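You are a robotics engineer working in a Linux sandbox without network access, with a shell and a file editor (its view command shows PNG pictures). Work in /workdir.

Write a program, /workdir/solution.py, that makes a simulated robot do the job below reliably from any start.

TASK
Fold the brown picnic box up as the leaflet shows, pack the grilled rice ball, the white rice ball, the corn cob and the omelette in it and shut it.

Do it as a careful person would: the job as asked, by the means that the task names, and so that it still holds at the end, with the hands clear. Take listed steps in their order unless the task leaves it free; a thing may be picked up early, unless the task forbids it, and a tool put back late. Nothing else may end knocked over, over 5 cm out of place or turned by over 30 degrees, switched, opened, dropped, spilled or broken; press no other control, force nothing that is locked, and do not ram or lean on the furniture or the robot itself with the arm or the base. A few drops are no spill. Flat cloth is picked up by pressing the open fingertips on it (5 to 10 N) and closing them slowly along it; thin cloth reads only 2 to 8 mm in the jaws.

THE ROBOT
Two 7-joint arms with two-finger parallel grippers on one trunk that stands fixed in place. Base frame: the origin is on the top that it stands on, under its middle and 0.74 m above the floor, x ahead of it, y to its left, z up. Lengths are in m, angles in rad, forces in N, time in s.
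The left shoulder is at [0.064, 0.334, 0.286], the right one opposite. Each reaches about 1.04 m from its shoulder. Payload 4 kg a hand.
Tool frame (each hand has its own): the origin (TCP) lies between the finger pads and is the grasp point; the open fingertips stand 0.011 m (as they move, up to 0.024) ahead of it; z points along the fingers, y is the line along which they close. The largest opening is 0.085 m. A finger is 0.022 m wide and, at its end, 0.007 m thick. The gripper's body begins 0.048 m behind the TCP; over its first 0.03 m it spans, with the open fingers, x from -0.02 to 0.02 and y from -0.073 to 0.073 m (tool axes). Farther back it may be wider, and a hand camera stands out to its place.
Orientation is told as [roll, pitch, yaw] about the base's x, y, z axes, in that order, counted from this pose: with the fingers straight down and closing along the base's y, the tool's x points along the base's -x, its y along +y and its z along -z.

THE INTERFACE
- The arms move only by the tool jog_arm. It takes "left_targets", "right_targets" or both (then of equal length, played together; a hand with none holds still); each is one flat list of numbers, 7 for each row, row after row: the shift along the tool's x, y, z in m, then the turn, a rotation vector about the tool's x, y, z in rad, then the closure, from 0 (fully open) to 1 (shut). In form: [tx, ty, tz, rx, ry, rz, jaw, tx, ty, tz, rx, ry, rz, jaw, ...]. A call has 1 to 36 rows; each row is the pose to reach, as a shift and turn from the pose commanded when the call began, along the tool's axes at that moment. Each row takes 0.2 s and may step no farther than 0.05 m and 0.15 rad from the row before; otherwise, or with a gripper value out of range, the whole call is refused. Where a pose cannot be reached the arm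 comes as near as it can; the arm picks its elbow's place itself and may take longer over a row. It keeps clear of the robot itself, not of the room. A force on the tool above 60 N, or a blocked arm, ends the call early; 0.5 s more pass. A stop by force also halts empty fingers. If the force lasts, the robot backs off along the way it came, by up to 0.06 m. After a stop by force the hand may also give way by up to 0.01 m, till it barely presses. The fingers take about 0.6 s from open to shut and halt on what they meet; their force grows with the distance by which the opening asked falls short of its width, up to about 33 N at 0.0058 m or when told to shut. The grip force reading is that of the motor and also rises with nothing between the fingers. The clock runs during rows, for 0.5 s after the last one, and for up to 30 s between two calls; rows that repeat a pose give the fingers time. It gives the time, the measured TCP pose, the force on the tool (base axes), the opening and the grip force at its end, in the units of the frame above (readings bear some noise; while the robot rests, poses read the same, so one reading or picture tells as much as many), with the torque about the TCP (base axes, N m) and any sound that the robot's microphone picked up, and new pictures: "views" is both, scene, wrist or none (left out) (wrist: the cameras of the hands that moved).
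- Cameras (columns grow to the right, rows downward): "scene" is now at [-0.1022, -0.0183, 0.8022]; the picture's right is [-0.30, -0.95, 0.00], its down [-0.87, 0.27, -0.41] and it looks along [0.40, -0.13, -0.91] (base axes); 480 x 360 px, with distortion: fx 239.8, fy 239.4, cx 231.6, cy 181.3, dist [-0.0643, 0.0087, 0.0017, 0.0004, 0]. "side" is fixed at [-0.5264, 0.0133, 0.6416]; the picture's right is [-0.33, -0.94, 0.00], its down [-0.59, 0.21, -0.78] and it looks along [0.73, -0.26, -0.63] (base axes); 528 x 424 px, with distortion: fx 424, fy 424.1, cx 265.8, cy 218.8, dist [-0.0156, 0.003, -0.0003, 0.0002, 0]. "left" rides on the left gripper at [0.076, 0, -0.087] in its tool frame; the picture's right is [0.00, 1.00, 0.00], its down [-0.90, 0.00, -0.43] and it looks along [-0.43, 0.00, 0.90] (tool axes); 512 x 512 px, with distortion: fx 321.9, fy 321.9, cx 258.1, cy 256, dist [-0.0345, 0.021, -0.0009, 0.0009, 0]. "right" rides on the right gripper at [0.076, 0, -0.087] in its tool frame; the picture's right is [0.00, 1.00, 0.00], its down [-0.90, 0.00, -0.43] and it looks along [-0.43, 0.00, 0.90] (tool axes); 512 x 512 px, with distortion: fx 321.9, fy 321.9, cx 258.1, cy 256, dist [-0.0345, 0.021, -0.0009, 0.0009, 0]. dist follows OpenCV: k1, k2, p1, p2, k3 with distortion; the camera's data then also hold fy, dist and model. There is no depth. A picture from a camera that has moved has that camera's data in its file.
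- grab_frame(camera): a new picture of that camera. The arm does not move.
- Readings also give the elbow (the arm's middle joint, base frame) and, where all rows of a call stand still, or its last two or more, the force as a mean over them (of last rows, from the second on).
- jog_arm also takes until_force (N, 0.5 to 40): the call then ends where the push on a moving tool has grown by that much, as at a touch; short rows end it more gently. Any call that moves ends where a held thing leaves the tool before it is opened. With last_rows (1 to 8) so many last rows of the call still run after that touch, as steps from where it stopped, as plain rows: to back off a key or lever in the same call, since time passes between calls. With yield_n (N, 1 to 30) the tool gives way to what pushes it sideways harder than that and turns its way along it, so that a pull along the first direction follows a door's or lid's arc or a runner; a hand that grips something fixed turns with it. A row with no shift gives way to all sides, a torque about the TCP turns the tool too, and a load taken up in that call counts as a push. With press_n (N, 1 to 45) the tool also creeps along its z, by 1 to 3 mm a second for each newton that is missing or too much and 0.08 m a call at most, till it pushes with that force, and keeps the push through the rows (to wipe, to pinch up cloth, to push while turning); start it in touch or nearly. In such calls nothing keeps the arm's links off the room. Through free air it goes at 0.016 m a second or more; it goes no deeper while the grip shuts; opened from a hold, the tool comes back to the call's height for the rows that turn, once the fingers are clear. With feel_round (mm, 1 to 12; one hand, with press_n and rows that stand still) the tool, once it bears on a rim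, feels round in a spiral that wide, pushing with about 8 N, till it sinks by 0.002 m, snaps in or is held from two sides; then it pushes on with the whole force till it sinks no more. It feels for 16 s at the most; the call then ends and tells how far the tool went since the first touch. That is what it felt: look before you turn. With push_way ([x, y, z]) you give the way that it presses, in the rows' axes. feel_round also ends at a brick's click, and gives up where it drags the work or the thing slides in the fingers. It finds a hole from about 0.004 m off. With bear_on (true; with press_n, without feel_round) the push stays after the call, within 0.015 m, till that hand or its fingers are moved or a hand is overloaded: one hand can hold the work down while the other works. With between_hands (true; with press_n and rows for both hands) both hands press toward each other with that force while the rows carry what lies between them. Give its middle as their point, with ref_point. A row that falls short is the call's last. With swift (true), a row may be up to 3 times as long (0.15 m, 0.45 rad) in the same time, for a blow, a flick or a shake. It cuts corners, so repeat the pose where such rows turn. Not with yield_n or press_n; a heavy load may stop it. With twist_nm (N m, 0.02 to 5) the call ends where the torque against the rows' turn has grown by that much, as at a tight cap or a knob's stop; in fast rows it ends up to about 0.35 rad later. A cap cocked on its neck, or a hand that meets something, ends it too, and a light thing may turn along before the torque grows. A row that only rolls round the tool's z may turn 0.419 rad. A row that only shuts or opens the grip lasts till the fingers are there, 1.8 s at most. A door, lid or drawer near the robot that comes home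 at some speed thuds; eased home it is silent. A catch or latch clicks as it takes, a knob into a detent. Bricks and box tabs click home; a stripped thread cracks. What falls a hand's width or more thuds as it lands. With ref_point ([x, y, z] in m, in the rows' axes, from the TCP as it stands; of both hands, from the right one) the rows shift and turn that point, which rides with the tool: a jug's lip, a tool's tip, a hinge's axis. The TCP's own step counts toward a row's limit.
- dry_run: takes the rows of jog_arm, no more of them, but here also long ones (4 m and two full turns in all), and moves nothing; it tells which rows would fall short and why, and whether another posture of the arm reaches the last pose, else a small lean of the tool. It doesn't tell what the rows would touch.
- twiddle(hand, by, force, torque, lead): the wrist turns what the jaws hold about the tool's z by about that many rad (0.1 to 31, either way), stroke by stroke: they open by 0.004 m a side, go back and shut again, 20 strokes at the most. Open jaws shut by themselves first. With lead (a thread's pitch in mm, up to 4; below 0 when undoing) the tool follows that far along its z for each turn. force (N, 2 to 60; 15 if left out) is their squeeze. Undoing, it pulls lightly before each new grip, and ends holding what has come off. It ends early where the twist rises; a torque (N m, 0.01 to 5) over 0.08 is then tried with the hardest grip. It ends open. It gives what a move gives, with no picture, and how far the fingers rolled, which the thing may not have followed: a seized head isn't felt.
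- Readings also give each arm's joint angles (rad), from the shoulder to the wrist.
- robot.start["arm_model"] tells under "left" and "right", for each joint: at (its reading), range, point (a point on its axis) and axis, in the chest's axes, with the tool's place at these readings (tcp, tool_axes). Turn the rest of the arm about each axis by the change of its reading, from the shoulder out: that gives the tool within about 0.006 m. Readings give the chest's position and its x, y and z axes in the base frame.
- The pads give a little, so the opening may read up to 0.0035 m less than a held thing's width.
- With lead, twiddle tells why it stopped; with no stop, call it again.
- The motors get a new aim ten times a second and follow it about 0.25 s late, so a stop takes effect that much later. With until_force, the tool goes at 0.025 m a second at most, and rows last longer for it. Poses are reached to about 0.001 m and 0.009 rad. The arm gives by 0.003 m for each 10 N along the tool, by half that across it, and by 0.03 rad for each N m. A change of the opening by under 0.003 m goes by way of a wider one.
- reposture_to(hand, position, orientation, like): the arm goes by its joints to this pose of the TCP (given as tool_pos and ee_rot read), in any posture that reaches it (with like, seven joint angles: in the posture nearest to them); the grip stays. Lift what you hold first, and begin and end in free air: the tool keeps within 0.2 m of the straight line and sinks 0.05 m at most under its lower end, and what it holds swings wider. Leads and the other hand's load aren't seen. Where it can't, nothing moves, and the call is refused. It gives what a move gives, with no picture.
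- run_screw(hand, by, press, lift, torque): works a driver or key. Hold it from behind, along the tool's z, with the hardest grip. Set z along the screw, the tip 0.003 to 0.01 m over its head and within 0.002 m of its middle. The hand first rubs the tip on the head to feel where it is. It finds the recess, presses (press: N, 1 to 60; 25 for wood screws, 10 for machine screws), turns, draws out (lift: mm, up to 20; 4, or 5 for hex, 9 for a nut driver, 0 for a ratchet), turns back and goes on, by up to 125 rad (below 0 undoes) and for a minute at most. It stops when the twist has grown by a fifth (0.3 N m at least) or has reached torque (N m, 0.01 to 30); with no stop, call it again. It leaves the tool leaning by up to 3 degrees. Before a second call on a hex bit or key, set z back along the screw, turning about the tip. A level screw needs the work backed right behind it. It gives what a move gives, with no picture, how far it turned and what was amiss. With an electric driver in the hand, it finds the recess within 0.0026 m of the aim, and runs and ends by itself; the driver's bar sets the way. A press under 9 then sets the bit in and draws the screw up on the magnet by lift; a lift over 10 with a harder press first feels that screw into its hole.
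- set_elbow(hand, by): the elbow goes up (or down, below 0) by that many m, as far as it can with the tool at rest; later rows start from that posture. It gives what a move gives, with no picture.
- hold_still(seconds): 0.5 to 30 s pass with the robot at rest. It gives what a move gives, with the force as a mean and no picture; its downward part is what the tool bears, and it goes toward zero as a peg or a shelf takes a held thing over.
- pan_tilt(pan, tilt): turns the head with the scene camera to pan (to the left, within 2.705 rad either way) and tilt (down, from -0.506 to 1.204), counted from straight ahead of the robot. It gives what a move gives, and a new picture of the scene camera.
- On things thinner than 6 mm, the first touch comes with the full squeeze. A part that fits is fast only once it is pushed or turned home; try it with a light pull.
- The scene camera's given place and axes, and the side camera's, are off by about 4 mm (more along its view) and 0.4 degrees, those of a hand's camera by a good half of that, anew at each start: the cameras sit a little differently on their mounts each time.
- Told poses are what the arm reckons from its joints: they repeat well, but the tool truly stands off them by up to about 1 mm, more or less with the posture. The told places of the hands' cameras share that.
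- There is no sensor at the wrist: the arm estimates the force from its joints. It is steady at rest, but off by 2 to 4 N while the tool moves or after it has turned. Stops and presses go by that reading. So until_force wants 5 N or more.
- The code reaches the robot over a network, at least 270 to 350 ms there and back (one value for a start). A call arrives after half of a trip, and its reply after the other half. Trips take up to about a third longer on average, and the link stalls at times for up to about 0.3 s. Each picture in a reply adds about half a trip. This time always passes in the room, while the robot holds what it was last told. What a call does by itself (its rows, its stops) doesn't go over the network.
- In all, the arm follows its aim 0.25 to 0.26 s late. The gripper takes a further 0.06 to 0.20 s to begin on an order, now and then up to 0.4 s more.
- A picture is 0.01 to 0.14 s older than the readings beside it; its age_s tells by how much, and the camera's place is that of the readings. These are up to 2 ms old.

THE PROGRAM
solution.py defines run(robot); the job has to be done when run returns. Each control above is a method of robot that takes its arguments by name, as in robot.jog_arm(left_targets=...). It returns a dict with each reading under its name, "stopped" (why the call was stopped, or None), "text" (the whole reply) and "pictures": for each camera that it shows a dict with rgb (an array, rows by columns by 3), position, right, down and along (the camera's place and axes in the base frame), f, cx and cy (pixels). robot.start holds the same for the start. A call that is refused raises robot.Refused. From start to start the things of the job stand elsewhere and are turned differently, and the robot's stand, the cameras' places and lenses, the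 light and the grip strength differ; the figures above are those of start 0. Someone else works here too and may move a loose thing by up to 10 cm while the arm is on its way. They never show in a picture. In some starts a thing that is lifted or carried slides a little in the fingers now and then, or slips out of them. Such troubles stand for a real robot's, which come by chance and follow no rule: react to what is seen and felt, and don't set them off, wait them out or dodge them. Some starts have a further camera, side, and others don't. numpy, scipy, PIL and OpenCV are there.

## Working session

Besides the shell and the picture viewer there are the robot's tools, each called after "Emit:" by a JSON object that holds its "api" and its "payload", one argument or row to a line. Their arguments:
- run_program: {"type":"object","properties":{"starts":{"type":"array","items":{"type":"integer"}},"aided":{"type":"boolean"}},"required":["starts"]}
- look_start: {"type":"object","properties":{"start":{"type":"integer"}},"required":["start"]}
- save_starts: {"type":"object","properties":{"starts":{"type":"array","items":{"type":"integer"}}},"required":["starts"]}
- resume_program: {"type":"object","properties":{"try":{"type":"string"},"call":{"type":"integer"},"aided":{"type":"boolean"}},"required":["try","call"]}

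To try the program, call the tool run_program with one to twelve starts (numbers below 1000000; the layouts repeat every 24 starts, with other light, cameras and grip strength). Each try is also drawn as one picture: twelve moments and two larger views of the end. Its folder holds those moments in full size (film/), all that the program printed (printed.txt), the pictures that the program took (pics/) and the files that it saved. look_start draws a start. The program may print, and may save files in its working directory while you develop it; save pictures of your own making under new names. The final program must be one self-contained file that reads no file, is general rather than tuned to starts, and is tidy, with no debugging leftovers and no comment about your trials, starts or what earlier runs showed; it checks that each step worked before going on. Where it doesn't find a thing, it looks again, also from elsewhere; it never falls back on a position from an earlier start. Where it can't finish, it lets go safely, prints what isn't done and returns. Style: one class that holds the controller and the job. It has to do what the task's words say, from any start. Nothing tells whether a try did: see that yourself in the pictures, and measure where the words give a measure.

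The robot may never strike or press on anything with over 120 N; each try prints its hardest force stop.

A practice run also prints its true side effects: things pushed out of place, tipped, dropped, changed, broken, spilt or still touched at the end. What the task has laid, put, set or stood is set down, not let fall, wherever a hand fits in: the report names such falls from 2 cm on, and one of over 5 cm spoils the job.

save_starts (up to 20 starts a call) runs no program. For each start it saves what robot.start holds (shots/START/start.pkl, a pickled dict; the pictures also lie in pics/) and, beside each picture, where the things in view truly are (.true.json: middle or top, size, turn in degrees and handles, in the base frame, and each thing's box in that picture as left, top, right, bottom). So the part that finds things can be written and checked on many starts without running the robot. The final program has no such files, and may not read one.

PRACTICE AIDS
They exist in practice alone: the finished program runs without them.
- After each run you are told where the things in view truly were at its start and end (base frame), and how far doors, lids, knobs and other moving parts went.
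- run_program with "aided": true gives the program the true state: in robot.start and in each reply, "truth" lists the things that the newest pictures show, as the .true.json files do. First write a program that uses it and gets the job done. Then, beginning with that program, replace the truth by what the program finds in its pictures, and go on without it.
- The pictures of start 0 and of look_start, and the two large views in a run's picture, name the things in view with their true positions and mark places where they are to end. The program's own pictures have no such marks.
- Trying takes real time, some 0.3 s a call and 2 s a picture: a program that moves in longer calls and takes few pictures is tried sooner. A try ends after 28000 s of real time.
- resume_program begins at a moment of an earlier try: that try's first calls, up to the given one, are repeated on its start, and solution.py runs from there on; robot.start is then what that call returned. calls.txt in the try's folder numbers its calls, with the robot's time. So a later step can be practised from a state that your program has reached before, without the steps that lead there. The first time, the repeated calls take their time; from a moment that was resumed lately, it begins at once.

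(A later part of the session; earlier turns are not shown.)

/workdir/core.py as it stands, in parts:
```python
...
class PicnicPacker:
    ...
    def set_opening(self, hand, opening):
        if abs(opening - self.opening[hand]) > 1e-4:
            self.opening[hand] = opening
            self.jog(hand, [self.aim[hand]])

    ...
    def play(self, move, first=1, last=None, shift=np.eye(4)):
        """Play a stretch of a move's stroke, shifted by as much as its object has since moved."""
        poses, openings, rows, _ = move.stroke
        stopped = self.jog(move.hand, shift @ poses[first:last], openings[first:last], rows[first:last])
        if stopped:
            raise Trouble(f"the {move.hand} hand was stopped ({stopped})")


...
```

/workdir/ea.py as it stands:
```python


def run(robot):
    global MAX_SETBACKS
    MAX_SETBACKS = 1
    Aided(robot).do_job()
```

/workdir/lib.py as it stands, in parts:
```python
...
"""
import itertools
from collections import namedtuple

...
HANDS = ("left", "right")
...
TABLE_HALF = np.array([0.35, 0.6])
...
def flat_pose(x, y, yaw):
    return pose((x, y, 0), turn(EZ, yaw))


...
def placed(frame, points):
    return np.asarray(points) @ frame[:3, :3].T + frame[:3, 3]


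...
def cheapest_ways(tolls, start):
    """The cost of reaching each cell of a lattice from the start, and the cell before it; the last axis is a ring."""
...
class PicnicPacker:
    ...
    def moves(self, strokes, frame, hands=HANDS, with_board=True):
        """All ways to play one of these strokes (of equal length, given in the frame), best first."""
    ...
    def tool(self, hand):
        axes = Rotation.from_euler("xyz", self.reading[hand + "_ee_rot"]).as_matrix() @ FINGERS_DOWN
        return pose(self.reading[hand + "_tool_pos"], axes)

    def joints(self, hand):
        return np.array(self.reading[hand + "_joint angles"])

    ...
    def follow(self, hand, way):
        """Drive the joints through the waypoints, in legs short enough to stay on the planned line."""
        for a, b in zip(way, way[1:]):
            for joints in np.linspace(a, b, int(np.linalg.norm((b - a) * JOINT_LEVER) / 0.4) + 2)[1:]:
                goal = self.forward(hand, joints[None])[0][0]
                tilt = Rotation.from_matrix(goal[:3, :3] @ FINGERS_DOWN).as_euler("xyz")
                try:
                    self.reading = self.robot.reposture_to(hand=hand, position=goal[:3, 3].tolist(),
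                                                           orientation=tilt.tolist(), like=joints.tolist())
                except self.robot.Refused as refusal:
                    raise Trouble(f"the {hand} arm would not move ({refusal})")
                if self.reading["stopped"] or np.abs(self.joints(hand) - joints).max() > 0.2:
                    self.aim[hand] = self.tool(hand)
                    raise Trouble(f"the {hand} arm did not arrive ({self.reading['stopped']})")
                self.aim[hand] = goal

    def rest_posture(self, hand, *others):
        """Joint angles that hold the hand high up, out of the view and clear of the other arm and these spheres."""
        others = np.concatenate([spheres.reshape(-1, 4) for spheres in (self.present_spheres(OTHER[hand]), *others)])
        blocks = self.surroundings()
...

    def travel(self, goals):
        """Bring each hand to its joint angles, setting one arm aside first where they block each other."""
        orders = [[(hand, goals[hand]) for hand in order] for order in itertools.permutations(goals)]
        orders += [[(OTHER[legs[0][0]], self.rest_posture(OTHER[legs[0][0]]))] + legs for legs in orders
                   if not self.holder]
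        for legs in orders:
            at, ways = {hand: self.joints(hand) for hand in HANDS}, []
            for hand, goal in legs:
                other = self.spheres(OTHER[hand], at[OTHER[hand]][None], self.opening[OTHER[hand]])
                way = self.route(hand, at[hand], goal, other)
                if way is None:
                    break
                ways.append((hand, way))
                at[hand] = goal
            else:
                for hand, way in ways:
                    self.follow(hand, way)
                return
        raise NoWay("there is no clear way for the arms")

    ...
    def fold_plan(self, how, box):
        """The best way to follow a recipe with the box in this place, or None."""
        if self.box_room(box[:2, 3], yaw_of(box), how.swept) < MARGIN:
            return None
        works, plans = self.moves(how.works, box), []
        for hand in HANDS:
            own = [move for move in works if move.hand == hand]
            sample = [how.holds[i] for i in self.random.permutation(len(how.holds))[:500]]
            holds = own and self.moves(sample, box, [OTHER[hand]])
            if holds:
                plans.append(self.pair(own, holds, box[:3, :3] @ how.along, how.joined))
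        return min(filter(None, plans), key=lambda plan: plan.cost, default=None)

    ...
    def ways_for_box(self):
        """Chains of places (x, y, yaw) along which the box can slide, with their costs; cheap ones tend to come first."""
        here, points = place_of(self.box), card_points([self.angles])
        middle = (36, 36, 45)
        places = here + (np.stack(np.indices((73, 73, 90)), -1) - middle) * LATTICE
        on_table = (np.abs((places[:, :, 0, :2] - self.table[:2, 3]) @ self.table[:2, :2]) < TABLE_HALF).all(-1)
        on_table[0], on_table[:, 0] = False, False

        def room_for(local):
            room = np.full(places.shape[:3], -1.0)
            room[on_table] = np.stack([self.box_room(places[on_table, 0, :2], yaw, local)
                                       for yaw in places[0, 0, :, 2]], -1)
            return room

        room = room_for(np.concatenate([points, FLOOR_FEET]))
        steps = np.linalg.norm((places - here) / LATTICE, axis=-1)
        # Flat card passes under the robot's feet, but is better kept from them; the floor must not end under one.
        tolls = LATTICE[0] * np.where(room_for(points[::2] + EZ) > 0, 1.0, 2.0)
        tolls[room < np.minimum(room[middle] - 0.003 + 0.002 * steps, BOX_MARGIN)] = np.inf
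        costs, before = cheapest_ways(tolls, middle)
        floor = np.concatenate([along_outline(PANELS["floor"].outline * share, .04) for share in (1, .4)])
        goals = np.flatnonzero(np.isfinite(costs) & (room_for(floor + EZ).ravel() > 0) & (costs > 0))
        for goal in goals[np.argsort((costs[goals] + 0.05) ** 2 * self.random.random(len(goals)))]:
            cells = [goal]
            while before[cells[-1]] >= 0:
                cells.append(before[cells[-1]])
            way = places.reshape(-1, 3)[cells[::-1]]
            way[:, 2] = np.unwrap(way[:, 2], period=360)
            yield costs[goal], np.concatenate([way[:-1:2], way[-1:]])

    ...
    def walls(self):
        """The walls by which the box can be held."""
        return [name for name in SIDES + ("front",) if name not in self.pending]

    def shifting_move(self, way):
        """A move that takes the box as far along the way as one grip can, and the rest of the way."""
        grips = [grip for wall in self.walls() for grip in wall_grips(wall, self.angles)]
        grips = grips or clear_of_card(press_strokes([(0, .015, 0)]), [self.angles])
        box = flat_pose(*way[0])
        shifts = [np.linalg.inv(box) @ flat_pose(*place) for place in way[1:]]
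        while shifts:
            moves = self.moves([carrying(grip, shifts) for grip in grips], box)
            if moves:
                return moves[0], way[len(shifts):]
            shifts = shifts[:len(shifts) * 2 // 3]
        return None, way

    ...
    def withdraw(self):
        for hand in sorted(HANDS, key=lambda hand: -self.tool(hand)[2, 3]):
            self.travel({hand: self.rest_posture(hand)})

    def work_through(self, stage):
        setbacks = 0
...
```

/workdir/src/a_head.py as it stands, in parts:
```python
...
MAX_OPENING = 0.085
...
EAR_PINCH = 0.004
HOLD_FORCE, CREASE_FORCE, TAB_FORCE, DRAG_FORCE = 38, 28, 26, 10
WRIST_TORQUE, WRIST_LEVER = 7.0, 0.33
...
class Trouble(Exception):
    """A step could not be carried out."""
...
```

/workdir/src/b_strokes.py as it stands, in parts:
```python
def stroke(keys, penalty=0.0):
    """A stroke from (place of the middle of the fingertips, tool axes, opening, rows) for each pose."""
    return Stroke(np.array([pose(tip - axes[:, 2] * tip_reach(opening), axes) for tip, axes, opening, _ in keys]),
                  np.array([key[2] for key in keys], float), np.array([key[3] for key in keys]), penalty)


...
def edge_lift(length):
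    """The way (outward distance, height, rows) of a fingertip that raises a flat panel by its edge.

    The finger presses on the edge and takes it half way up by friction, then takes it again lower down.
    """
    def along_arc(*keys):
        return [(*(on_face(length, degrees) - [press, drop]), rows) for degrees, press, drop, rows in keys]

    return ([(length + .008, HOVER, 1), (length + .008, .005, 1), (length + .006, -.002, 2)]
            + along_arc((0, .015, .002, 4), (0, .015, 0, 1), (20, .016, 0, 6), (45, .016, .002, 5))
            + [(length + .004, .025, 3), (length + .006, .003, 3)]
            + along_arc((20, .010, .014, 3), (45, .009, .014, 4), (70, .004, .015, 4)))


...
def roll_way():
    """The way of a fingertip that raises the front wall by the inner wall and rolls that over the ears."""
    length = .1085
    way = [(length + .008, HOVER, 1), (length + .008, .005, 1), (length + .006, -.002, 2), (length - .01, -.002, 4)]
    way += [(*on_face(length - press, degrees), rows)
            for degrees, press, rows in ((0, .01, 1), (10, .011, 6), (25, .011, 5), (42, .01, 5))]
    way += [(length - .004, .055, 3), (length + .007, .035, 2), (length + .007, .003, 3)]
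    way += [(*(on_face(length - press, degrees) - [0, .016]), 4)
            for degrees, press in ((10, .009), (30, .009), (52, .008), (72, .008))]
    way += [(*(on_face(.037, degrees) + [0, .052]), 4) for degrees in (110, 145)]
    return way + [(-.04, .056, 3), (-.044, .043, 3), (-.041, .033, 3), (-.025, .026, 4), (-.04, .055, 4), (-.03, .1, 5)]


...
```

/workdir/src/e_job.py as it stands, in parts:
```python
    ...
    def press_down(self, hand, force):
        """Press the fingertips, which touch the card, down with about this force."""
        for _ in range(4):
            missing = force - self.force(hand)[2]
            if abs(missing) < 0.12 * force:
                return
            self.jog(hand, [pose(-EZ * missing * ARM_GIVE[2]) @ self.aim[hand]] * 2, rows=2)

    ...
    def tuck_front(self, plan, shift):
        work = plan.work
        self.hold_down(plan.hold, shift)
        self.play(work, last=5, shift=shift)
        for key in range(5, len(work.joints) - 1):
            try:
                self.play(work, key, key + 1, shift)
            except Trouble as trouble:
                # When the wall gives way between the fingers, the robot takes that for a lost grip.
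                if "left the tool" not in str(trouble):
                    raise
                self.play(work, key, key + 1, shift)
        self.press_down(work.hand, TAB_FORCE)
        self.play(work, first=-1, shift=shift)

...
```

```bash
cd /workdir; python3 - <<'EOF'
p='src/b_strokes.py'; s=open(p).read()
s=s.replace("along_arc((0, .015, .002, 4),","along_arc((0, .015, .002, 7),").replace("(length - .01, -.002, 4)]","(length - .01, -.002, 5)]")
open(p,'w').write(s)
p='src/a_head.py'; s=open(p).read()
s=s.replace("= 38, 28, 26, 10","= 36, 28, 26, 10")
open(p,'w').write(s)
p='src/e_job.py'; s=open(p).read()
s=s.replace('''                self.play(work, key, key + 1, shift)
        self.press_down(work.hand, TAB_FORCE)''','''                self.play(work, key, key + 1, shift)
            if self.reading[work.hand + "_gripper_width"] > max(work.stroke.openings[key] + .004, .03):
                self.set_opening(work.hand, MAX_OPENING)
                raise Trouble("the inner wall is caught across the fingers")
        self.press_down(work.hand, TAB_FORCE)''')
open(p,'w').write(s)
EOF
./mk ea.py
```

```text
(no output)
```

Emit:
{"api": "run_program", "payload": {
  "starts": [5,2,9],
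  "aided": true
}}

```text
start 5: the program ran to its end; ended at 943 s after 416 calls; force stops 0; side effects: none; picture: runs/055_start5/film.png
truly, at the start (base frame, m): brown picnic box middle [0.32, -0.366, 0.002], turned 67.0 degrees; grilled rice ball middle [0.591, -0.538, 0.025], turned 5.0 degrees; brown picnic box inside top [0.318, -0.365, 0.003], turned 67.0 degrees; white rice ball middle [0.662, -0.392, 0.025], turned -33.0 degrees; corn cob middle [0.626, -0.469, 0.026], turned -25.0 degrees; omelette middle [0.693, -0.322, 0.023], turned -19.0 degrees; leaflet middle [0.484, -0.069, 0.133], turned -47.0 degrees; brown picnic box inner wall middle [0.476, -0.431, 0.002], turned to -0.0 degrees (shut 90.0, open 0.0); brown picnic box wall top middle [0.45, -0.42, 0.002], turned to -0.0 degrees (shut 90.0, open 0.0); brown picnic box left front ear middle [0.38, -0.513, 0.002], turned to -0.0 degrees (shut 90.0, open 0.0); brown picnic box front wall middle [0.423, -0.409, 0.002], turned to -0.0 degrees (shut 90.0, open 0.0); pale serving board middle [0.642, -0.433, 0.006], turned -25.0 degrees; brown picnic box left side middle [0.276, -0.469, 0.002], turned to 0.0 degrees (shut 90.0, open 0.0); brown picnic box right front ear middle [0.467, -0.306, 0.002], turned to -0.0 degrees (shut 90.0, open 0.0); brown picnic box right side middle [0.363, -0.262, 0.002], turned to 0.0 degrees (shut 90.0, open 0.0); brown picnic box left back ear middle [0.173, -0.426, 0.002], turned to 0.0 degrees (shut 90.0, open 0.0)
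truly, at the end (base frame, m): brown picnic box middle [0.437, -0.41, 0.002], turned 135.0 degrees; grilled rice ball middle [0.437, -0.459, 0.016], turned 15.0 degrees; brown picnic box inside top [0.436, -0.411, 0.003], turned 135.0 degrees; white rice ball middle [0.489, -0.415, 0.016], turned -45.0 degrees; corn cob middle [0.384, -0.41, 0.017], turned -15.0 degrees; omelette middle [0.433, -0.36, 0.014], turned -15.0 degrees
truly, parts that move: brown picnic box inner wall turns from 90 (shut) to 0 (open) degrees: -0 at the start, -0.4 to 109.6 on the way, 92.2 at the end; brown picnic box wall top turns from 90 (shut) to 0 (open) degrees: -0 at the start, -0.8 to 97.9 on the way, 86.9 at the end; brown picnic box left front ear turns from 90 (shut) to 0 (open) degrees: -0 at the start, -69 to 95 on the way, 89.6 at the end; brown picnic box front wall turns from 90 (shut) to 0 (open) degrees: -0 at the start, -0.1 to 90.5 on the way, 89.5 at the end; brown picnic box left side turns from 90 (shut) to 0 (open) degrees: 0 at the start, 0 to 158 on the way, 90.8 at the end; brown picnic box right front ear turns from 90 (shut) to 0 (open) degrees: -0 at the start, -78.9 to 103.7 on the way, 89.6 at the end; brown picnic box right side turns from 90 (shut) to 0 (open) degrees: 0 at the start, 0 to 161.4 on the way, 91.3 at the end; brown picnic box left back ear turns from 90 (shut) to 0 (open) degrees: 0 at the start, -68.9 to 89.7 on the way, 89.3 at the end
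 0.1 r(-147,-118)z(0.0,0.0)x(-0.0,-1.0) l(35,115)z(0.0,0.0)x(-0.7,-0.7) -> lfe=90 ls=88 drift(4.5,2.0,0.6) (323.2,-353.8,67.3)
#98 rbe 0.1 l(147,118)z(0.0,0.0)x(-0.0,-1.0) r(10,-170)z(0.0,0.0)x(-1.0,0.0) -> rbe=90 rs=91 drift(-0.8,0.9,0.1) (322.1,-354.0,67.4)
#115 rfe 0.2 l(147,-125)z(0.0,-0.2)x(-0.0,-1.0) r(-35,-170)z(0.3,0.2)x(-0.7,0.7) -> rfe=103 drift(-0.0,2.4,-0.1) (319.9,-353.2,67.4)
#134 lbe 1.0 r(-147,132)z(-0.0,0.5)x(-0.0,-0.9) l(35,115)z(-0.2,-0.3)x(1.0,-0.0) -> lbe=90 ls=92 drift(4.3,2.4,0.3) (319.5,-348.2,67.8)
#156 inner 0.8 r(-0,-214)z(0.5,-0.1)x(-0.0,-1.0) l(0,70)z(0.0,0.0)x(1.0,-0.0) -> front=50 inner=34 ridge=57 rfe=89 drift(0.0,-1.7,0.1) (321.1,-348.9,67.9)
Trying again: the inner wall is caught across the fingers.
#173   recover front 0.2 r(0,-99)z(0.0,0.4)x(1.0,0.0) l(0,160)z(-0.2,0.3)x(1.0,0.0) (321.1,-348.7,67.9) 171:STOP stopped in row 3 (right hand): the held thing left the tool; the comma
#210 front 0.1 r(-0,-99)z(0.0,0.4)x(1.0,0.0) l(40,210)z(-0.2,0.3)x(1.0,0.0) -> front=90 inner=90 ridge=89 drift(2.8,1.2,-0.4) (318.1,-346.2,67.5) 204:heard: click, click
#225   shift 12 miss (0.7,0.1,-0.1) (402.6,-597.7,31.4)
#251 flap 0.7 l(20,362)z(-0.2,0.1)x(0.0,1.0) r(20,150)z(-0.2,0.3)x(0.7,-0.7) -> flap=103 drift(2.3,-1.3,1.5) (405.3,-597.7,32.9)
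#271 lw 0.6 r(-144,233)z(-0.1,0.5)x(-1.0,0.0) l(60,233)z(-0.3,-0.2)x(-1.0,0.0) -> lw=103 drift(4.5,4.3,-0.3) (406.8,-591.7,32.6)
#291 rw 1.1 l(144,233)z(0.1,-0.2)x(1.0,-0.0) r(-10,233)z(0.4,0.6)x(-0.9,0.1) -> rw=103 drift(-0.1,-0.7,0.0) (407.0,-592.3,32.6)
#307   shift 14 miss (-1.0,0.3,-0.3) (435.5,-411.2,136.2)
#329 back 0.4 r(-30,296)z(-0.0,0.3)x(-1.0,-0.0) l(41,-83)z(-0.2,0.0)x(-1.0,0.0) -> flap=57 drift(0.7,-1.4,-0.1) (436.3,-409.9,136.4)
#346 cc 0.2 r(-178,-88)z(0.0,0.0)x(-0.6,0.8)  w45.6/42.8 w45.6/42.8 -> (37.1,36.8,-149.4) tilt 0 (436.2,-410.0,136.4)
#358 grb 0.3 r(-196,-18)z(0.0,0.0)x(-0.7,-0.8)  w49.0/46.2 w49.0/46.2 -> (-34.4,33.5,-120.3) tilt 0 (436.2,-410.0,136.3)
#370 wrb 0.3 r(-147,-165)z(0.0,0.0)x(0.7,-0.8)  w49.0/46.2 w49.0/46.2 -> (-39.6,-33.6,179.6) tilt 0 (436.2,-410.0,136.4)
#382 omele 0.4 r(-125,-241)z(0.0,0.0)x(-0.9,-0.4)  w33.3/30.0 w33.3/30.0 -> (38.3,-32.6,-150.4) tilt 0 (436.2,-410.0,136.4)
#406 lid 0.8 r(-0,300)z(0.2,0.0)x(0.0,1.0) l(40,33)z(-0.5,-0.0)x(0.0,1.0) -> back=88 flap=86 lid=93 drift(-1.1,-0.8,-1.5) (437.3,-410.2,134.9)
#416 END back=88 flap=86 front=90 inner=92 lbe=89 lfe=90 ls=91 lw=103 lid=93 ridge=87 rbe=90 rfe=90 rs=91 rw=103 real 998 (437.0,-410.0,135.0)

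start 2: the program crashed; ended at 1392 s after 558 calls; force stops 0; side effects: none; picture: runs/055_start2/film.png
truly, at the start (base frame, m): brown picnic box middle [0.167, -0.169, 0.002], turned 18.0 degrees; grilled rice ball middle [0.414, -0.471, 0.025], turned 29.0 degrees; brown picnic box inside top [0.167, -0.168, 0.003], turned 18.0 degrees; white rice ball middle [0.421, -0.309, 0.025], turned -9.0 degrees; corn cob middle [0.418, -0.394, 0.026], turned -1.0 degrees; omelette middle [0.422, -0.232, 0.023], turned 5.0 degrees; leaflet middle [0.353, 0.125, 0.133], turned -44.0 degrees; pale serving board middle [0.419, -0.355, 0.006], turned -1.0 degrees; lid middle [0.778, -0.509, 0.341], turned -155.0 degrees; purple wipes tub middle [0.778, -0.509, 0.286], turned -155.0 degrees; brown picnic box right side middle [0.274, -0.135, 0.002], turned to 0.0 degrees (shut 90.0, open 0.0); brown picnic box right front ear middle [0.308, -0.242, 0.002], turned to -0.0 degrees (shut 90.0, open 0.0); brown picnic box right back ear middle [0.24, -0.029, 0.002], turned to 0.0 degrees (shut 90.0, open 0.0); brown picnic box inner wall middle [0.219, -0.331, 0.002], turned to -0.0 degrees (shut 90.0, open 0.0); brown picnic box wall top middle [0.211, -0.304, 0.002], turned to -0.0 degrees (shut 90.0, open 0.0)
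truly, at the end (base frame, m): brown picnic box middle [-0.25, 0.179, 0.002], turned -16.0 degrees; grilled rice ball middle [-0.276, 0.227, 0.016], turned 14.0 degrees; corn cob middle [-0.222, 0.137, 0.017], turned -16.0 degrees; omelette middle [-0.205, 0.207, 0.014], turned -46.0 degrees; brown picnic box lid middle [-0.248, 0.186, 0.053], turned to 91.8 degrees (shut 90.0, open 0.0); brown picnic box right lid wing middle [-0.175, 0.161, 0.034], turned to 103.0 degrees (shut 90.0, open 0.0); brown picnic box right side middle [-0.167, 0.155, 0.027], turned to 89.8 degrees (shut 90.0, open 0.0); brown picnic box right back ear middle [-0.172, 0.243, 0.027], turned to 89.4 degrees (shut 90.0, open 0.0); brown picnic box back wall middle [-0.226, 0.263, 0.027], turned to 87.5 degrees (shut 90.0, open 0.0); brown picnic box wall top middle [-0.273, 0.098, 0.053], turned to 88.6 degrees (shut 90.0, open 0.0); brown picnic box lid flap middle [-0.271, 0.106, 0.033], turned to 87.8 degrees (shut 90.0, open 0.0); brown picnic box right front ear middle [-0.218, 0.083, 0.027], turned to 89.6 degrees (shut 90.0, open 0.0); brown picnic box inner wall middle [-0.272, 0.102, 0.028], turned to 90.6 degrees (shut 90.0, open 0.0); brown picnic box front wall middle [-0.274, 0.095, 0.027], turned to 89.4 degrees (shut 90.0, open 0.0); brown picnic box left lid wing middle [-0.324, 0.203, 0.034], turned to 102.7 degrees (shut 90.0, open 0.0); brown picnic box left back ear middle [-0.283, 0.275, 0.027], turned to 89.5 degrees (shut 90.0, open 0.0)
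truly, parts that move: brown picnic box right side turns from 90 (shut) to 0 (open) degrees: 0 at the start, 0 to 159 on the way, 89.8 at the end; brown picnic box right front ear turns from 90 (shut) to 0 (open) degrees: -0 at the start, -72.2 to 92.7 on the way, 89.6 at the end; brown picnic box right back ear turns from 90 (shut) to 0 (open) degrees: 0 at the start, -72.1 to 96.4 on the way, 89.4 at the end; brown picnic box inner wall turns from 90 (shut) to 0 (open) degrees: -0 at the start, -7.1 to 109.3 on the way, 90.6 at the end; brown picnic box wall top turns from 90 (shut) to 0 (open) degrees: -0 at the start, -8.3 to 98.4 on the way, 88.6 at the end; brown picnic box front wall turns from 90 (shut) to 0 (open) degrees: -0 at the start, -9 to 90.4 on the way, 89.4 at the end; brown picnic box back wall turns from 90 (shut) to 0 (open) degrees: -0 at the start, -2.4 to 90.5 on the way, 87.5 at the end; brown picnic box right lid wing turns from 90 (shut) to 0 (open) degrees: 0 at the start, 0 to 172 on the way, 103 at the end
2,0.4)x(-1.0,0.1) l(-0,160)z(0.2,0.3)x(-1.0,0.0) -> front=89 inner=90 ridge=89 drift(-0.6,0.2,0.1) (-280.6,182.7,-43.3) 307:heard: click, click
#347 rw 0.7 r(144,233)z(0.1,0.5)x(1.0,-0.0) l(-60,233)z(0.3,0.0)x(-0.7,-0.7) -> rw=103 drift(3.1,2.5,0.8) (-276.7,182.5,-42.6)
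#368 flap 0.9 l(-0,362)z(0.5,0.1)x(0.0,1.0) r(-20,150)z(-0.3,-0.0)x(-1.0,-0.0) -> flap=103 drift(-0.8,-5.0,-1.3) (-280.7,179.3,-43.9)
#385   shift 6 miss (-0.7,-0.0,-0.0) (-253.2,53.8,-43.9)
#409 lw 1.1 l(-144,205)z(-0.1,0.2)x(-1.0,0.0) r(10,205)z(-0.5,-0.3)x(0.9,-0.1) -> lw=103 drift(4.4,0.2,-0.1) (-249.9,50.9,-44.1)
#433 back 0.5 l(-26,296)z(0.2,0.3)x(-1.0,0.1) r(45,-83)z(0.0,0.0)x(-1.0,-0.0) -> back=35 flap=57 drift(-0.2,-0.1,0.1) (-250.0,51.1,-43.9)
#447   shift 7 miss (-0.5,0.2,0.1) (-138.5,191.2,0.2)
#470 grb 0.7 r(544,-666)z(-0.2,0.1)x(-0.8,0.5)  w48.8/46.2 w48.8/46.2 -> (-37.4,37.9,29.8) tilt 0 (-138.4,191.3,0.2)
#485 cc 0.6 r(554,-587)z(0.0,0.0)x(-0.7,0.7)  w45.6/42.8 w45.6/42.8 -> (38.4,-32.4,-0.2) tilt 0 (-138.5,191.2,0.2)
#500 wrb 0.9 r(551,-500)z(-0.1,0.2)x(-0.3,0.9)  w48.8/46.2 w48.8/46.2 -> (-39.6,-31.1,119.8) tilt 0 (-138.5,191.2,0.2)
#514 omele 0.4 r(559,-425)z(0.0,0.0)x(-1.0,-0.1)  w33.1/30.0 w33.1/30.0 -> (36.6,38.7,-30.2) tilt 0 (-138.5,191.2,0.2)
#524   shift 5 miss (-0.5,-0.2,0.3) (-251.1,177.1,-15.5)
#555 lid 0.8 l(-0,301)z(0.2,-0.0)x(-0.0,-1.0) r(40,33)z(-0.5,-0.0)x(-0.0,-1.0) -> back=88 flap=88 lid=92 drift(0.4,1.8,-0.3) (-250.2,178.6,-15.7)
Traceback (most recent call last):
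  File "solution.py", line 1492, in run
    Aided(robot).do_job()
    ~~~~~~~~~~~~~~~~~~~^^
  File "solution.py", line 1485, in do_job
    try: super().do_job(); self.measure_box('end'); self.report('END ' + short(self.angles) + f' real {time.time() - self.t0:.0f}')
         ~~~~~~~~~~~~~~^^
  File "solution.py", line 1354, in do_job
    self.withdraw()
    ~~~~~~~~~~~~~^^
  File "solution.py", line 1329, in withdraw
    self.travel({hand: self.rest_posture(hand)})
    ~~~~~~~~~~~^^^^^^^^^^^^^^^^^^^^^^^^^^^^^^^^^
  File "solution.py", line 951, in travel
    self.follow(hand, way)
    ~~~~~~~~~~~^^^^^^^^^^^
  File "solution.py", line 920, in follow
    raise Trouble(f"the {hand} arm did not arrive ({self.reading['stopped']})")
<run_path>.Trouble: the left arm did not arrive (None)

start 9: the program ran to its end; ended at 1171 s after 506 calls; force stops 0; side effects: none; picture: runs/055_start9/film.png
truly, at the start (base frame, m): brown picnic box middle [0.1, -0.126, 0.002], turned 145.0 degrees; grilled rice ball middle [0.317, 0.017, 0.025], turned 76.0 degrees; brown picnic box inside top [0.099, -0.128, 0.003], turned 145.0 degrees; white rice ball middle [0.202, 0.132, 0.025], turned 38.0 degrees; corn cob middle [0.263, 0.072, 0.026], turned 46.0 degrees; omelette middle [0.146, 0.184, 0.023], turned 52.0 degrees; purple wipes tub middle [0.368, 0.495, 0.286], turned -65.0 degrees; lid middle [0.368, 0.495, 0.341], turned -65.0 degrees; pale serving board middle [0.235, 0.099, 0.006], turned 46.0 degrees; brown picnic box left front ear middle [0.257, -0.098, 0.002], turned to -0.0 degrees (shut 90.0, open 0.0); brown picnic box left side middle [0.193, -0.19, 0.002], turned to 0.0 degrees (shut 90.0, open 0.0)
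truly, at the end (base frame, m): brown picnic box middle [-0.114, -0.217, 0.002], turned 111.0 degrees; grilled rice ball middle [-0.135, -0.267, 0.016], turned 21.0 degrees; brown picnic box inside top [-0.115, -0.218, 0.003], turned 111.0 degrees; white rice ball middle [-0.162, -0.197, 0.016], turned 81.0 degrees; corn cob middle [-0.068, -0.24, 0.017], turned 22.0 degrees; omelette middle [-0.097, -0.171, 0.014], turned 51.0 degrees
truly, parts that move: brown picnic box left front ear turns from 90 (shut) to 0 (open) degrees: -0 at the start, -43.3 to 92.1 on the way, 89.6 at the end; brown picnic box left side turns from 90 (shut) to 0 (open) degrees: 0 at the start, 0 to 150.4 on the way, 89.5 at the end; brown picnic box inner wall turns from 90 (shut) to 0 (open) degrees: -0 at the start, -0.8 to 109.4 on the way, 90 at the end; brown picnic box wall top turns from 90 (shut) to 0 (open) degrees: -0 at the start, -0.5 to 98.4 on the way, 89.2 at the end; brown picnic box front wall turns from 90 (shut) to 0 (open) degrees: -0 at the start, -0.4 to 90.5 on the way, 89.4 at the end; brown picnic box right front ear turns from 90 (shut) to 0 (open) degrees: -0 at the start, -78.9 to 90.7 on the way, 89.6 at the end; brown picnic box right side turns from 90 (shut) to 0 (open) degrees: 0 at the start, 0 to 161.2 on the way, 90.6 at the end; brown picnic box back wall turns from 90 (shut) to 0 (open) degrees: -0 at the start, -0.5 to 90.5 on the way, 87.6 at the end
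0.2 r(147,118)z(0.0,0.0)x(-0.0,-1.0) l(-35,-115)z(0.0,0.3)x(-0.7,0.7) -> rbe=90 rs=90 drift(-2.7,-5.3,-0.0) (-226.1,-381.2,-160.7)
#142 rfe 0.2 r(147,-118)z(0.0,0.0)x(-0.0,-1.0) l(-35,-170)z(0.3,0.2)x(-1.0,0.0) -> rfe=89 drift(-3.9,-4.9,0.1) (-224.0,-375.2,-160.5)
#171 lfe 0.3 l(-147,-118)z(0.0,0.0)x(-0.0,-1.0) r(35,40)z(0.0,0.0)x(0.7,-0.7) -> lfe=90 drift(-1.4,-0.5,0.1) (-222.8,-374.2,-160.4)
#191 lbe 1.0 r(-147,119)z(0.0,-0.5)x(0.0,0.9) l(-10,-115)z(0.3,0.0)x(-0.0,-1.0) -> lbe=89 drift(-2.2,-2.6,-0.6) (-221.6,-371.1,-161.0)
#212 inner 1.1 l(-18,-214)z(0.2,-0.1)x(-0.0,-1.0) r(-18,70)z(-0.3,-0.0)x(1.0,-0.0) -> front=50 inner=34 ridge=57 drift(-0.3,-0.1,-0.1) (-221.3,-370.9,-161.1)
#243 front 1.1 l(6,-99)z(0.5,0.4)x(0.9,-0.2) r(40,160)z(0.0,0.0)x(0.7,-0.7) -> front=89 inner=89 ridge=90 drift(0.7,0.5,0.5) (-221.7,-371.7,-160.7) 225:STOP stopped in row 4 (left hand): the held thing left the tool; the comman 234:heard: click, click
#258   shift 10 miss (0.4,1.0,-0.1) (-124.7,-190.0,131.2)
#285 flap 0.4 r(0,362)z(-0.0,0.1)x(0.0,1.0) l(0,150)z(0.0,0.3)x(-0.7,-0.7) -> flap=103 drift(0.5,-7.1,0.0) (-119.8,-185.0,131.2)
#317 lw 0.5 r(-144,233)z(-0.1,-0.2)x(-1.0,0.0) l(60,233)z(-0.3,0.2)x(0.0,1.0) -> lw=103 drift(5.4,-4.8,0.2) (-119.8,-177.9,131.4)
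#348 rw 1.4 r(144,233)z(0.1,-0.2)x(1.0,-0.0) l(-35,233)z(-0.0,0.7)x(-1.0,-0.0) -> rw=103 drift(-1.5,-5.1,0.1) (-115.0,-175.7,131.5)
#367 back 0.2 r(30,296)z(-0.0,0.3)x(1.0,-0.0) l(4,-83)z(0.2,0.0)x(-1.0,-0.0) -> back=35 flap=57 drift(-0.1,-0.9,-0.0) (-114.4,-175.0,131.4)
#384 grb 0.4 l(-141,-456)z(0.0,0.0)x(1.0,0.1)  w48.8/46.2 w48.8/46.2 -> (-38.2,37.0,-89.3) tilt 0 (-114.4,-174.9,131.3)
Trying again: the corn cob is not in the fingers.
#390   recover cc 0.5 l(-64,-446)z(0.0,0.0)x(0.6,0.8)  w42.8/42.8 (-114.1,-175.1,131.5)
#408 cc 0.2 l(-123,-450)z(0.0,0.0)x(0.7,0.7)  w45.1/42.8 w45.6/42.8 -> (-38.5,-34.6,-89.3) tilt 0 (-114.4,-174.9,131.3)
#422 wrb 0.6 l(22,-447)z(0.2,-0.1)x(0.8,-0.5)  w48.8/46.2 w48.8/46.2 -> (36.3,36.9,-30.3) tilt 0 (-114.4,-174.9,131.3)
#434   shift 4 miss (-0.1,0.9,-0.0) (-115.2,-217.3,111.3)
#449 omele 1.6 l(282,-394)z(0.2,-0.4)x(-0.5,0.8)  w33.1/30.0 w33.1/30.0 -> (36.9,-32.9,-60.3) tilt 0 (-115.2,-217.4,111.3)
#491 lid 1.3 r(0,301)z(-0.2,-0.0)x(-0.0,-1.0) l(0,33)z(-0.4,-0.6)x(0.5,0.4) -> back=88 flap=87 lid=93 drift(-0.4,-1.8,-0.2) (-113.5,-216.9,111.2)
#506 END back=88 flap=87 front=89 inner=90 lbe=89 lfe=90 ls=90 lw=103 lid=93 ridge=89 rbe=90 rfe=90 rs=91 rw=103 real 1191 (-114.0,-217.0,111.0)
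```

View /workdir/runs/055_start2/film.png

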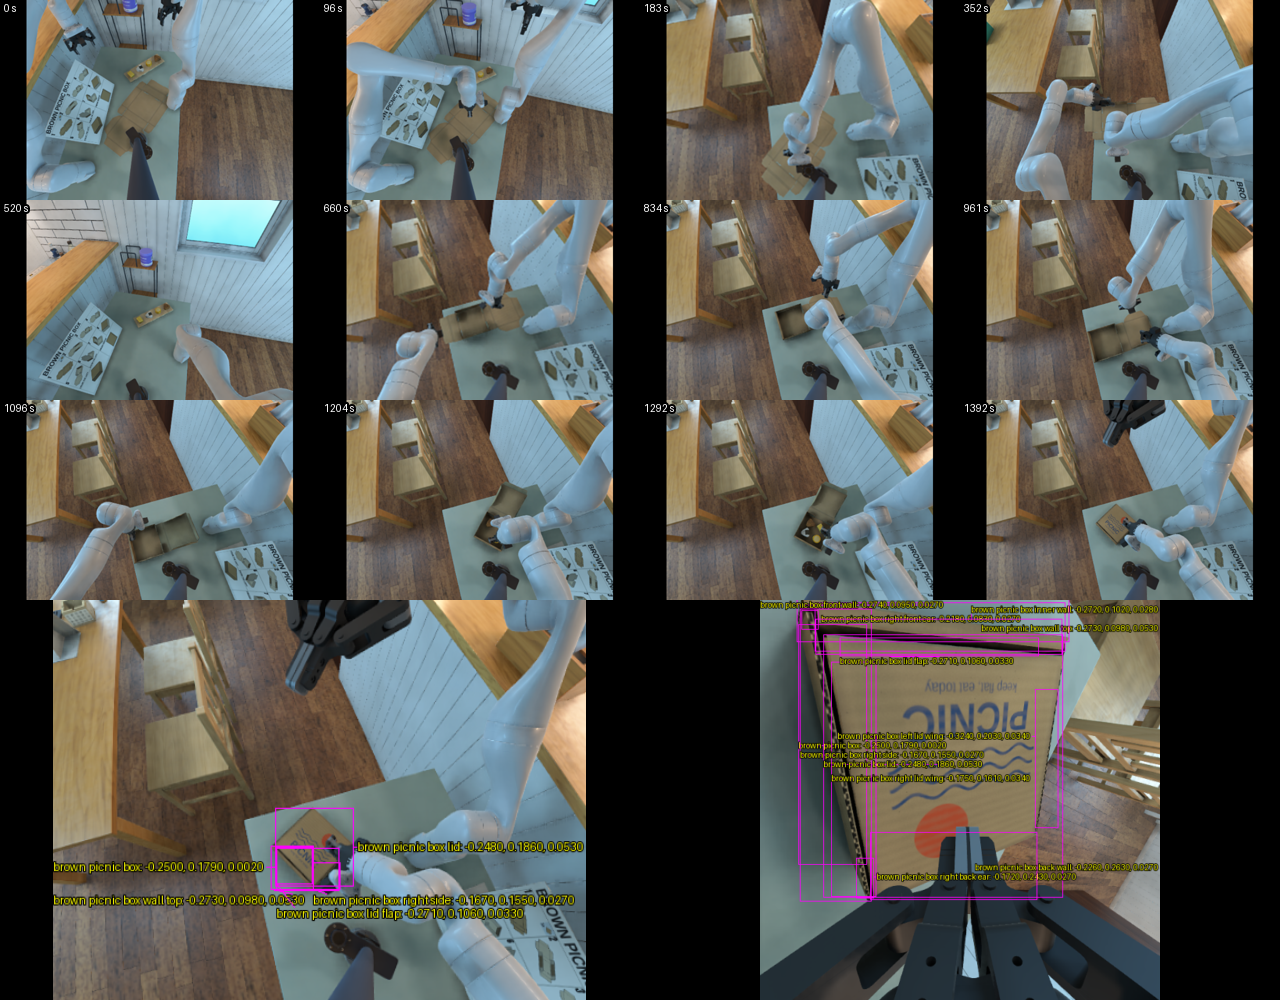

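```bash
cd /workdir; cp -r src src_055; head -c 2600 runs/055_start2/printed.txt; echo; head -c 1200 runs/055_start9/printed.txt; ls -la runs/05[15]*/looks.pkl; df -h . | tail -1; du -sh runs
```

```text
#78   shift 19 miss (62.9,-4.1,32.5) (-282.0,104.4,-13.5)
#106 ls 0.8 l(-157,0)z(-0.1,0.0)x(-1.0,0.0) r(55,0)z(-0.5,-0.3)x(-0.7,0.7) -> lbe=-45 lfe=-45 ls=83 drift(2.8,0.1,-0.1) (-279.2,103.8,-13.7)
#119   shift 5 miss (0.4,-0.4,-0.2) (-335.1,173.3,-41.9)
#148 rs 1.4 l(157,-0)z(0.1,-0.0)x(1.0,-0.0) r(-55,-0)z(-0.0,0.7)x(-1.0,-0.0) -> rbe=-38 rfe=-38 rs=82 drift(3.1,-1.7,1.5) (-334.0,169.9,-40.4)
#166 rfe 0.2 r(147,-118)z(0.0,0.0)x(-0.0,-1.0) l(-35,115)z(0.0,0.0)x(0.7,-0.7) -> rfe=90 rs=89 drift(-0.7,-0.2,-0.4) (-334.6,170.2,-40.8)
#184 lbe 0.2 l(-147,118)z(0.0,-0.2)x(-0.0,-1.0) r(35,-115)z(0.0,0.0)x(-0.0,-1.0) -> lbe=90 drift(5.9,0.1,0.3) (-330.2,166.5,-40.5)
#202 lfe 0.2 l(-147,-118)z(0.0,0.0)x(0.0,1.0) r(35,-170)z(-0.0,0.3)x(0.7,-0.7) -> lfe=45 drift(27.1,43.6,-2.8) (-281.2,182.0,-43.3)
Trying again: BAD left front ear.
#202   recover lfe 0.2 l(-147,-118)z(0.0,0.0)x(0.0,1.0) r(35,-170)z(-0.0,0.3)x(0.7,-0.7) (-281.2,182.0,-43.3)
#229 lfe 0.1 l(-147,-118)z(0.0,0.0)x(0.0,1.0) r(35,-170)z(-0.2,0.3)x(-0.0,-1.0) -> lfe=90 ls=92 drift(-0.4,-1.9,0.0) (-282.9,180.9,-43.3)
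#256 rbe 0.6 r(147,118)z(0.0,0.0)x(-0.0,-1.0) l(-35,190)z(0.3,-0.2)x(0.7,0.7) -> rbe=89 drift(0.1,1.3,0.0) (-282.0,181.7,-43.3)
#285 inner 1.2 r(18,-214)z(-0.2,-0.1)x(-0.0,-1.0) l(0,70)z(0.0,0.0)x(-1.0,-0.0) -> front=50 inner=34 ridge=57 drift(0.9,1.7,0.0) (-280.2,182.4,-43.3)
#316 front 0.3 r(3,-99)z(0.2,0.4)x(-1.0,0.1) l(-0,160)z(0.2,0.3)x(-1.0,0.0) -> front=89 inner=90 ridge=89 drift(-0.6,0.2,0.1) (-280.6,182.7,-43.3) 307:heard: click, click
#347 rw 0.7 r(144,233)z(0.1,0.5)x(1.0,-0.0) l(-60,233)z(0.3,0.0)x(-0.7,-0.7) -> rw=103 drift(3.1,2.5,0.8) (-276.7,182.5,-42.6)
#368 flap 0.9 l(-0,362)z(0.5,0.1)x(0.0,1.0) r(-20,150)z(-0.3,-0.0)x(-1.0,-0.0) -> flap=103 drift(-0.8,-5.0,-1.3) (-280.7,179.3,-43.9)
#385   shift 6 miss (-0.7,-0.0,-0.0) (-253.2,53.8,-43.9)
#409 lw 1.1 l(-144,205)z(-0.1,0.2)x(-1.0,0.0) r(10,205)z(-0.5,-0.3)x(0.9,-0.1) -> lw=103 drift(4.4,0.2,-0.1) (-249.9,50.9,-44.1)
#433 back 0.5 l(-26,296)z(0.2,0.3)x(-1.0,0.1) r(45,-83)z(0.0,0.0)x(-1.0,-0.0) -> back=35 flap=57 drift(-0.2,-0.1,0.1) (-250.0,51.1,-43.9)
#447   shift 7 miss (-0.5,0.2,0.1) (-138.5,191.2,0.2)
#470 grb 0.7 r(544,-666)z(-0.2,0.1)x(-0.8,0.5)  w48.8/46.2 w48.8/46.2 -> (-37.4,37.9,29.8) tilt 0 (-138.4,191.3,0.2)
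#485 cc 0.6 r(554,-587)z(0.0,0.0)x(-0.7,0.7)  w45.6/42.8 w45.6/42.8 -> (38.4,-32.4,-0.2) tilt 0 (-138.5,191.2,0.2)
#500 wrb 0.9 r(551,-500)z(-0.1,0.2)x(-0.3,0.9)  w48.8/46.2 w48.8/46.2 -> (-39.6,-31.1,119.8) tilt 0 (-138.5,191.2,0.2)
#514 omele 0.4 r(559,-425)z(0.0,0.0)x(-1.0,-0.1)  w33.1/30.0 w33.1/30.0 -> (36.
#37   shift 14 miss (41.9,-112.7,50.3) (-119.2,-273.3,151.4)
#59 ls 1.4 r(-157,65)z(-0.1,-0.5)x(-1.0,0.0) l(55,70)z(-0.2,0.3)x(1.0,0.0) -> lbe=-17 lfe=-17 ls=75 drift(2.5,-7.0,-0.6) (-118.1,-266.0,150.9)
#73   shift 7 miss (-0.4,0.2,-0.0) (-229.6,-392.0,-161.1)
#107 rs 1.0 r(157,0)z(0.1,-0.2)x(1.0,-0.0) l(-55,-0)z(-0.0,0.5)x(-1.0,0.0) -> rbe=-45 rfe=-45 rs=83 drift(-4.2,-3.8,0.5) (-226.9,-387.1,-160.7)
#124 rbe 0.2 r(147,118)z(0.0,0.0)x(-0.0,-1.0) l(-35,-115)z(0.0,0.3)x(-0.7,0.7) -> rbe=90 rs=90 drift(-2.7,-5.3,-0.0) (-226.1,-381.2,-160.7)
#142 rfe 0.2 r(147,-118)z(0.0,0.0)x(-0.0,-1.0) l(-35,-170)z(0.3,0.2)x(-1.0,0.0) -> rfe=89 drift(-3.9,-4.9,0.1) (-224.0,-375.2,-160.5)
#171 lfe 0.3 l(-147,-118)z(0.0,0.0)x(-0.0,-1.0) r(35,40)z(0.0,0.0)x(0.7,-0.7) -> lfe=90 drift(-1.4,-0.5,0.1) (-222.8,-374.2,-160.4)
#191 lbe 1.0 r(-147,119)z(0.0,-0.5)x(0.0,0.9) l(-10,-115)z(0.3,0.0)x(-0.0,-1.0) -> lbe=89 drift(-2.2,-2.6,-0.6) (-221.6,-371.1,-161.0)
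#212 inner 1.1 l(-18,-214)z(0.2,-0.1)x(-0.0,-1.0) r(-18,70)z(-0.3,-0.0)x(1.0,-0.0) -> front=50 inner=34 ridge=57 drift(-0.3,-0.1,-0.1) (-221.3,-370.9,-161.1)
#243 front 1.1 l(6,-99)z(0.5,0.4)x(0.9,-0.2) r(40,160)z(0.0,0.0)x(0.7,-0.7) -> front=89 inner=8-rw-r--r-- 1 agent agent 26748621 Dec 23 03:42 runs/051_start13/looks.pkl
-rw-r--r-- 1 agent agent 27147456 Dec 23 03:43 runs/051_start18/looks.pkl
-rw-r--r-- 1 agent agent 19946427 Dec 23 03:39 runs/051_start5/looks.pkl
-rw-r--r-- 1 agent agent 48983147 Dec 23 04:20 runs/055_start2/looks.pkl
-rw-r--r-- 1 agent agent 39931245 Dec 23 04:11 runs/055_start5/looks.pkl
-rw-r--r-- 1 agent agent 42925563 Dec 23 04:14 runs/055_start9/looks.pkl
/dev/vda        252G  2.9G   79G   4% /
1.4G	runs
```

```bash
cd /workdir; python3 - <<'EOF'
p='src/e_job.py'; s=open(p).read()
s=s.replace('''        works, plans = self.moves(how.works, box), []
        for hand in HANDS:
            own = [move for move in works if move.hand == hand]
            sample = [how.holds[i] for i in self.random.permutation(len(how.holds))[:500]]
''','''        works, plans = self.moves(how.works, box), []
        spots = placed(np.linalg.inv(self.table) @ box, [hold.poses[-1][:3, 3] for hold in how.holds])
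        borne = np.flatnonzero((np.abs(spots[:, :2]) < TABLE_HALF - 0.03).all(1))
        for hand in HANDS:
            own = [move for move in works if move.hand == hand]
            sample = [how.holds[i] for i in self.random.permutation(borne)[:500]]
''')
s=s.replace('''        costs, before = cheapest_ways(tolls, middle)
''','''        if not self.walls():
            tolls[:, :, np.arange(90) != middle[2]] = np.inf
        costs, before = cheapest_ways(tolls, middle)
''')
s=s.replace('''"""Chains of places (x, y, yaw) along which the box can slide, with their costs; cheap ones tend to come first."""''','''"""Chains of places (x, y, yaw) along which the box can slide, with their costs; cheap ones tend to come first.

        A fingertip can draw the flat blank along, but cannot turn it.
        """''')
s=s.replace('''        shifts = [np.linalg.inv(box) @ flat_pose(*place) for place in way[1:]]
''','''        shifts = [np.linalg.inv(box) @ flat_pose(*place) for place in way[1:None if self.walls() else 5]]
''')
s=s.replace('''            if self.reading[work.hand + "_gripper_width"] > max(work.stroke.openings[key] + .004, .03):''','''            if self.reading[work.hand + "_gripper_width"] > .036 and self.reading[work.hand + "_grip_force"] > 18:''')
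s=s.replace('''        for hand in sorted(HANDS, key=lambda hand: -self.tool(hand)[2, 3]):
            self.travel({hand: self.rest_posture(hand)})
''','''        for hand in sorted(HANDS, key=lambda hand: -self.tool(hand)[2, 3]):
            with contextlib.suppress(Trouble):
                self.travel({hand: self.rest_posture(hand)})
''')
open(p,'w').write(s)
p='src/a_head.py'; s=open(p).read()
s=s.replace("import itertools\n","import contextlib\nimport itertools\n")
open(p,'w').write(s)
p='src/c_ctrl.py'; s=open(p).read()
s=s.replace('''        """Drive the joints through the waypoints, in legs short enough to stay on the planned line."""''','''        """Drive the joints through the waypoints in short legs, and tell whether they kept to them."""''')
s=s.replace('''                except self.robot.Refused as refusal:
                    raise Trouble(f"the {hand} arm would not move ({refusal})")
                if self.reading["stopped"] or np.abs(self.joints(hand) - joints).max() > 0.2:
                    self.aim[hand] = self.tool(hand)
                    raise Trouble(f"the {hand} arm did not arrive ({self.reading['stopped']})")
                self.aim[hand] = goal
''','''                except self.robot.Refused as refusal:
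                    raise Trouble(f"the {hand} arm would not move ({refusal})")
                self.aim[hand] = goal
                if self.reading["stopped"]:
                    self.aim = {side: self.tool(side) for side in HANDS}
                    raise Trouble(f"the {hand} arm did not arrive ({self.reading['stopped']})")
                if np.abs(self.joints(hand) - joints).max() > 0.2:
                    return False
        return True
''')
s=s.replace('''    def travel(self, goals):''','''    def travel(self, goals, attempts=4):''')
s=s.replace('''                for hand, way in ways:
                    self.follow(hand, way)
                return
''','''                if all(self.follow(hand, way) for hand, way in ways):
                    return None
                if attempts == 1:
                    raise Trouble("an arm will not take the planned posture")
                return self.travel(goals, attempts - 1)
''')
open(p,'w').write(s)
EOF
./mk ea.py; export OMP_NUM_THREADS=1 OPENBLAS_NUM_THREADS=1; mkdir -p simrun; cp lib.py sim.py tr.py simrun/; ln -sfn ../shots simrun/shots; ln -sfn ../v simrun/v; cd simrun; (nohup python3 sim.py "range(24)" > /tmp/simall.txt 2>&1 &); cd ..; tail -4 runs/055_start2/calls.txt; cat tr.py cam.py mont.py
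python3 - <<'EOF'
import pickle,numpy as np
D=pickle.load(open('/workdir/runs/055_start2/looks.pkl','rb'))
print(len(D['record'])); print([(r['what'],r['step'],len(r['views'])) for r in D['record']][:20]); v=D['record'][0]['views'][0]; print({k:(x if k!='rgb' else 0) for k,x in v['pic'].items()}); print(D['record'][-1]['views'][0]['joints'])
EOF
```

```text
555 1383.6 s grab_frame
556 1386.6 s reposture_to
557 1388.9 s reposture_to
558 1391.5 s reposture_to
import json,glob,pickle,numpy as np
def truth(i):
    T={}
    for f in glob.glob(f'/workdir/shots/{i}/pics/*.true.json'):
        for t in json.load(open(f))['things']: T[t['name']]=t
    return T
def start(i): return pickle.load(open(f'/workdir/shots/{i}/start.pkl','rb'))
import numpy as np,cv2
def project(p,X):
    X=np.asarray(X,float)-p['position']
    z=X@p['along'];x=X@p['right']/z;y=X@p['down']/z
    k1,k2,p1,p2,k3=p['dist'];r=x*x+y*y;g=1+k1*r+k2*r*r+k3*r**3
    u=(x*g+2*p1*x*y+p2*(r+2*x*x))*p['f']+p['cx'];v=(y*g+p1*(r+2*y*y)+2*p2*x*y)*p['fy']+p['cy']
    bad=(z<=0)|(r>3)
    return np.stack([np.where(bad,-1e4,u),np.where(bad,-1e4,v)],-1)
import pickle,numpy as np,cv2
def mont(ims,cols):
    h=max(i.shape[0] for i in ims);w=max(i.shape[1] for i in ims)
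    rows=(len(ims)+cols-1)//cols
    M=np.zeros((rows*h,cols*w,3),np.uint8)
    for k,i in enumerate(ims):
        M[k//cols*h:k//cols*h+i.shape[0],k%cols*w:k%cols*w+i.shape[1]]=i
    return M
55
[('survey', None, 7), ('box', None, 4), ('board', None, 2), ('measure', None, 2), ('measure', None, 2), ('measure', None, 3), ('measure', None, 3), ('measure', None, 2), ('measure', None, 2), ('measure', 'left side', 3), ('check', 'left side', 3), ('measure', None, 2), ('measure', None, 2), ('measure', 'right side', 3), ('check', 'right side', 3), ('measure', 'right front ear', 3), ('check', 'right front ear', 3), ('measure', 'left back ear', 3), ('check', 'left back ear', 3), ('measure', 'left front ear', 2)]
{'position': array([-0.1137, -0.0365,  0.8008]), 'right': array([-0.6203, -0.7844,  0.    ]), 'down': array([-0.7209,  0.5701, -0.3941]), 'along': array([ 0.3091, -0.2445, -0.9191]), 'f': 226.8, 'cx': 231.6, 'cy': 181.3, 'fy': 226.4, 'dist': array([-0.0643,  0.0087,  0.0017,  0.0004,  0.    ]), 'model': 'radial', 'age_s': 0.051, 'rgb': 0}
{'left': array([ 0.099, -0.845, -1.983,  1.634, -0.559,  1.25 , -0.15 ]), 'right': array([ 1.178,  0.956, -1.031,  1.693,  0.565,  0.543,  2.183])}
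```

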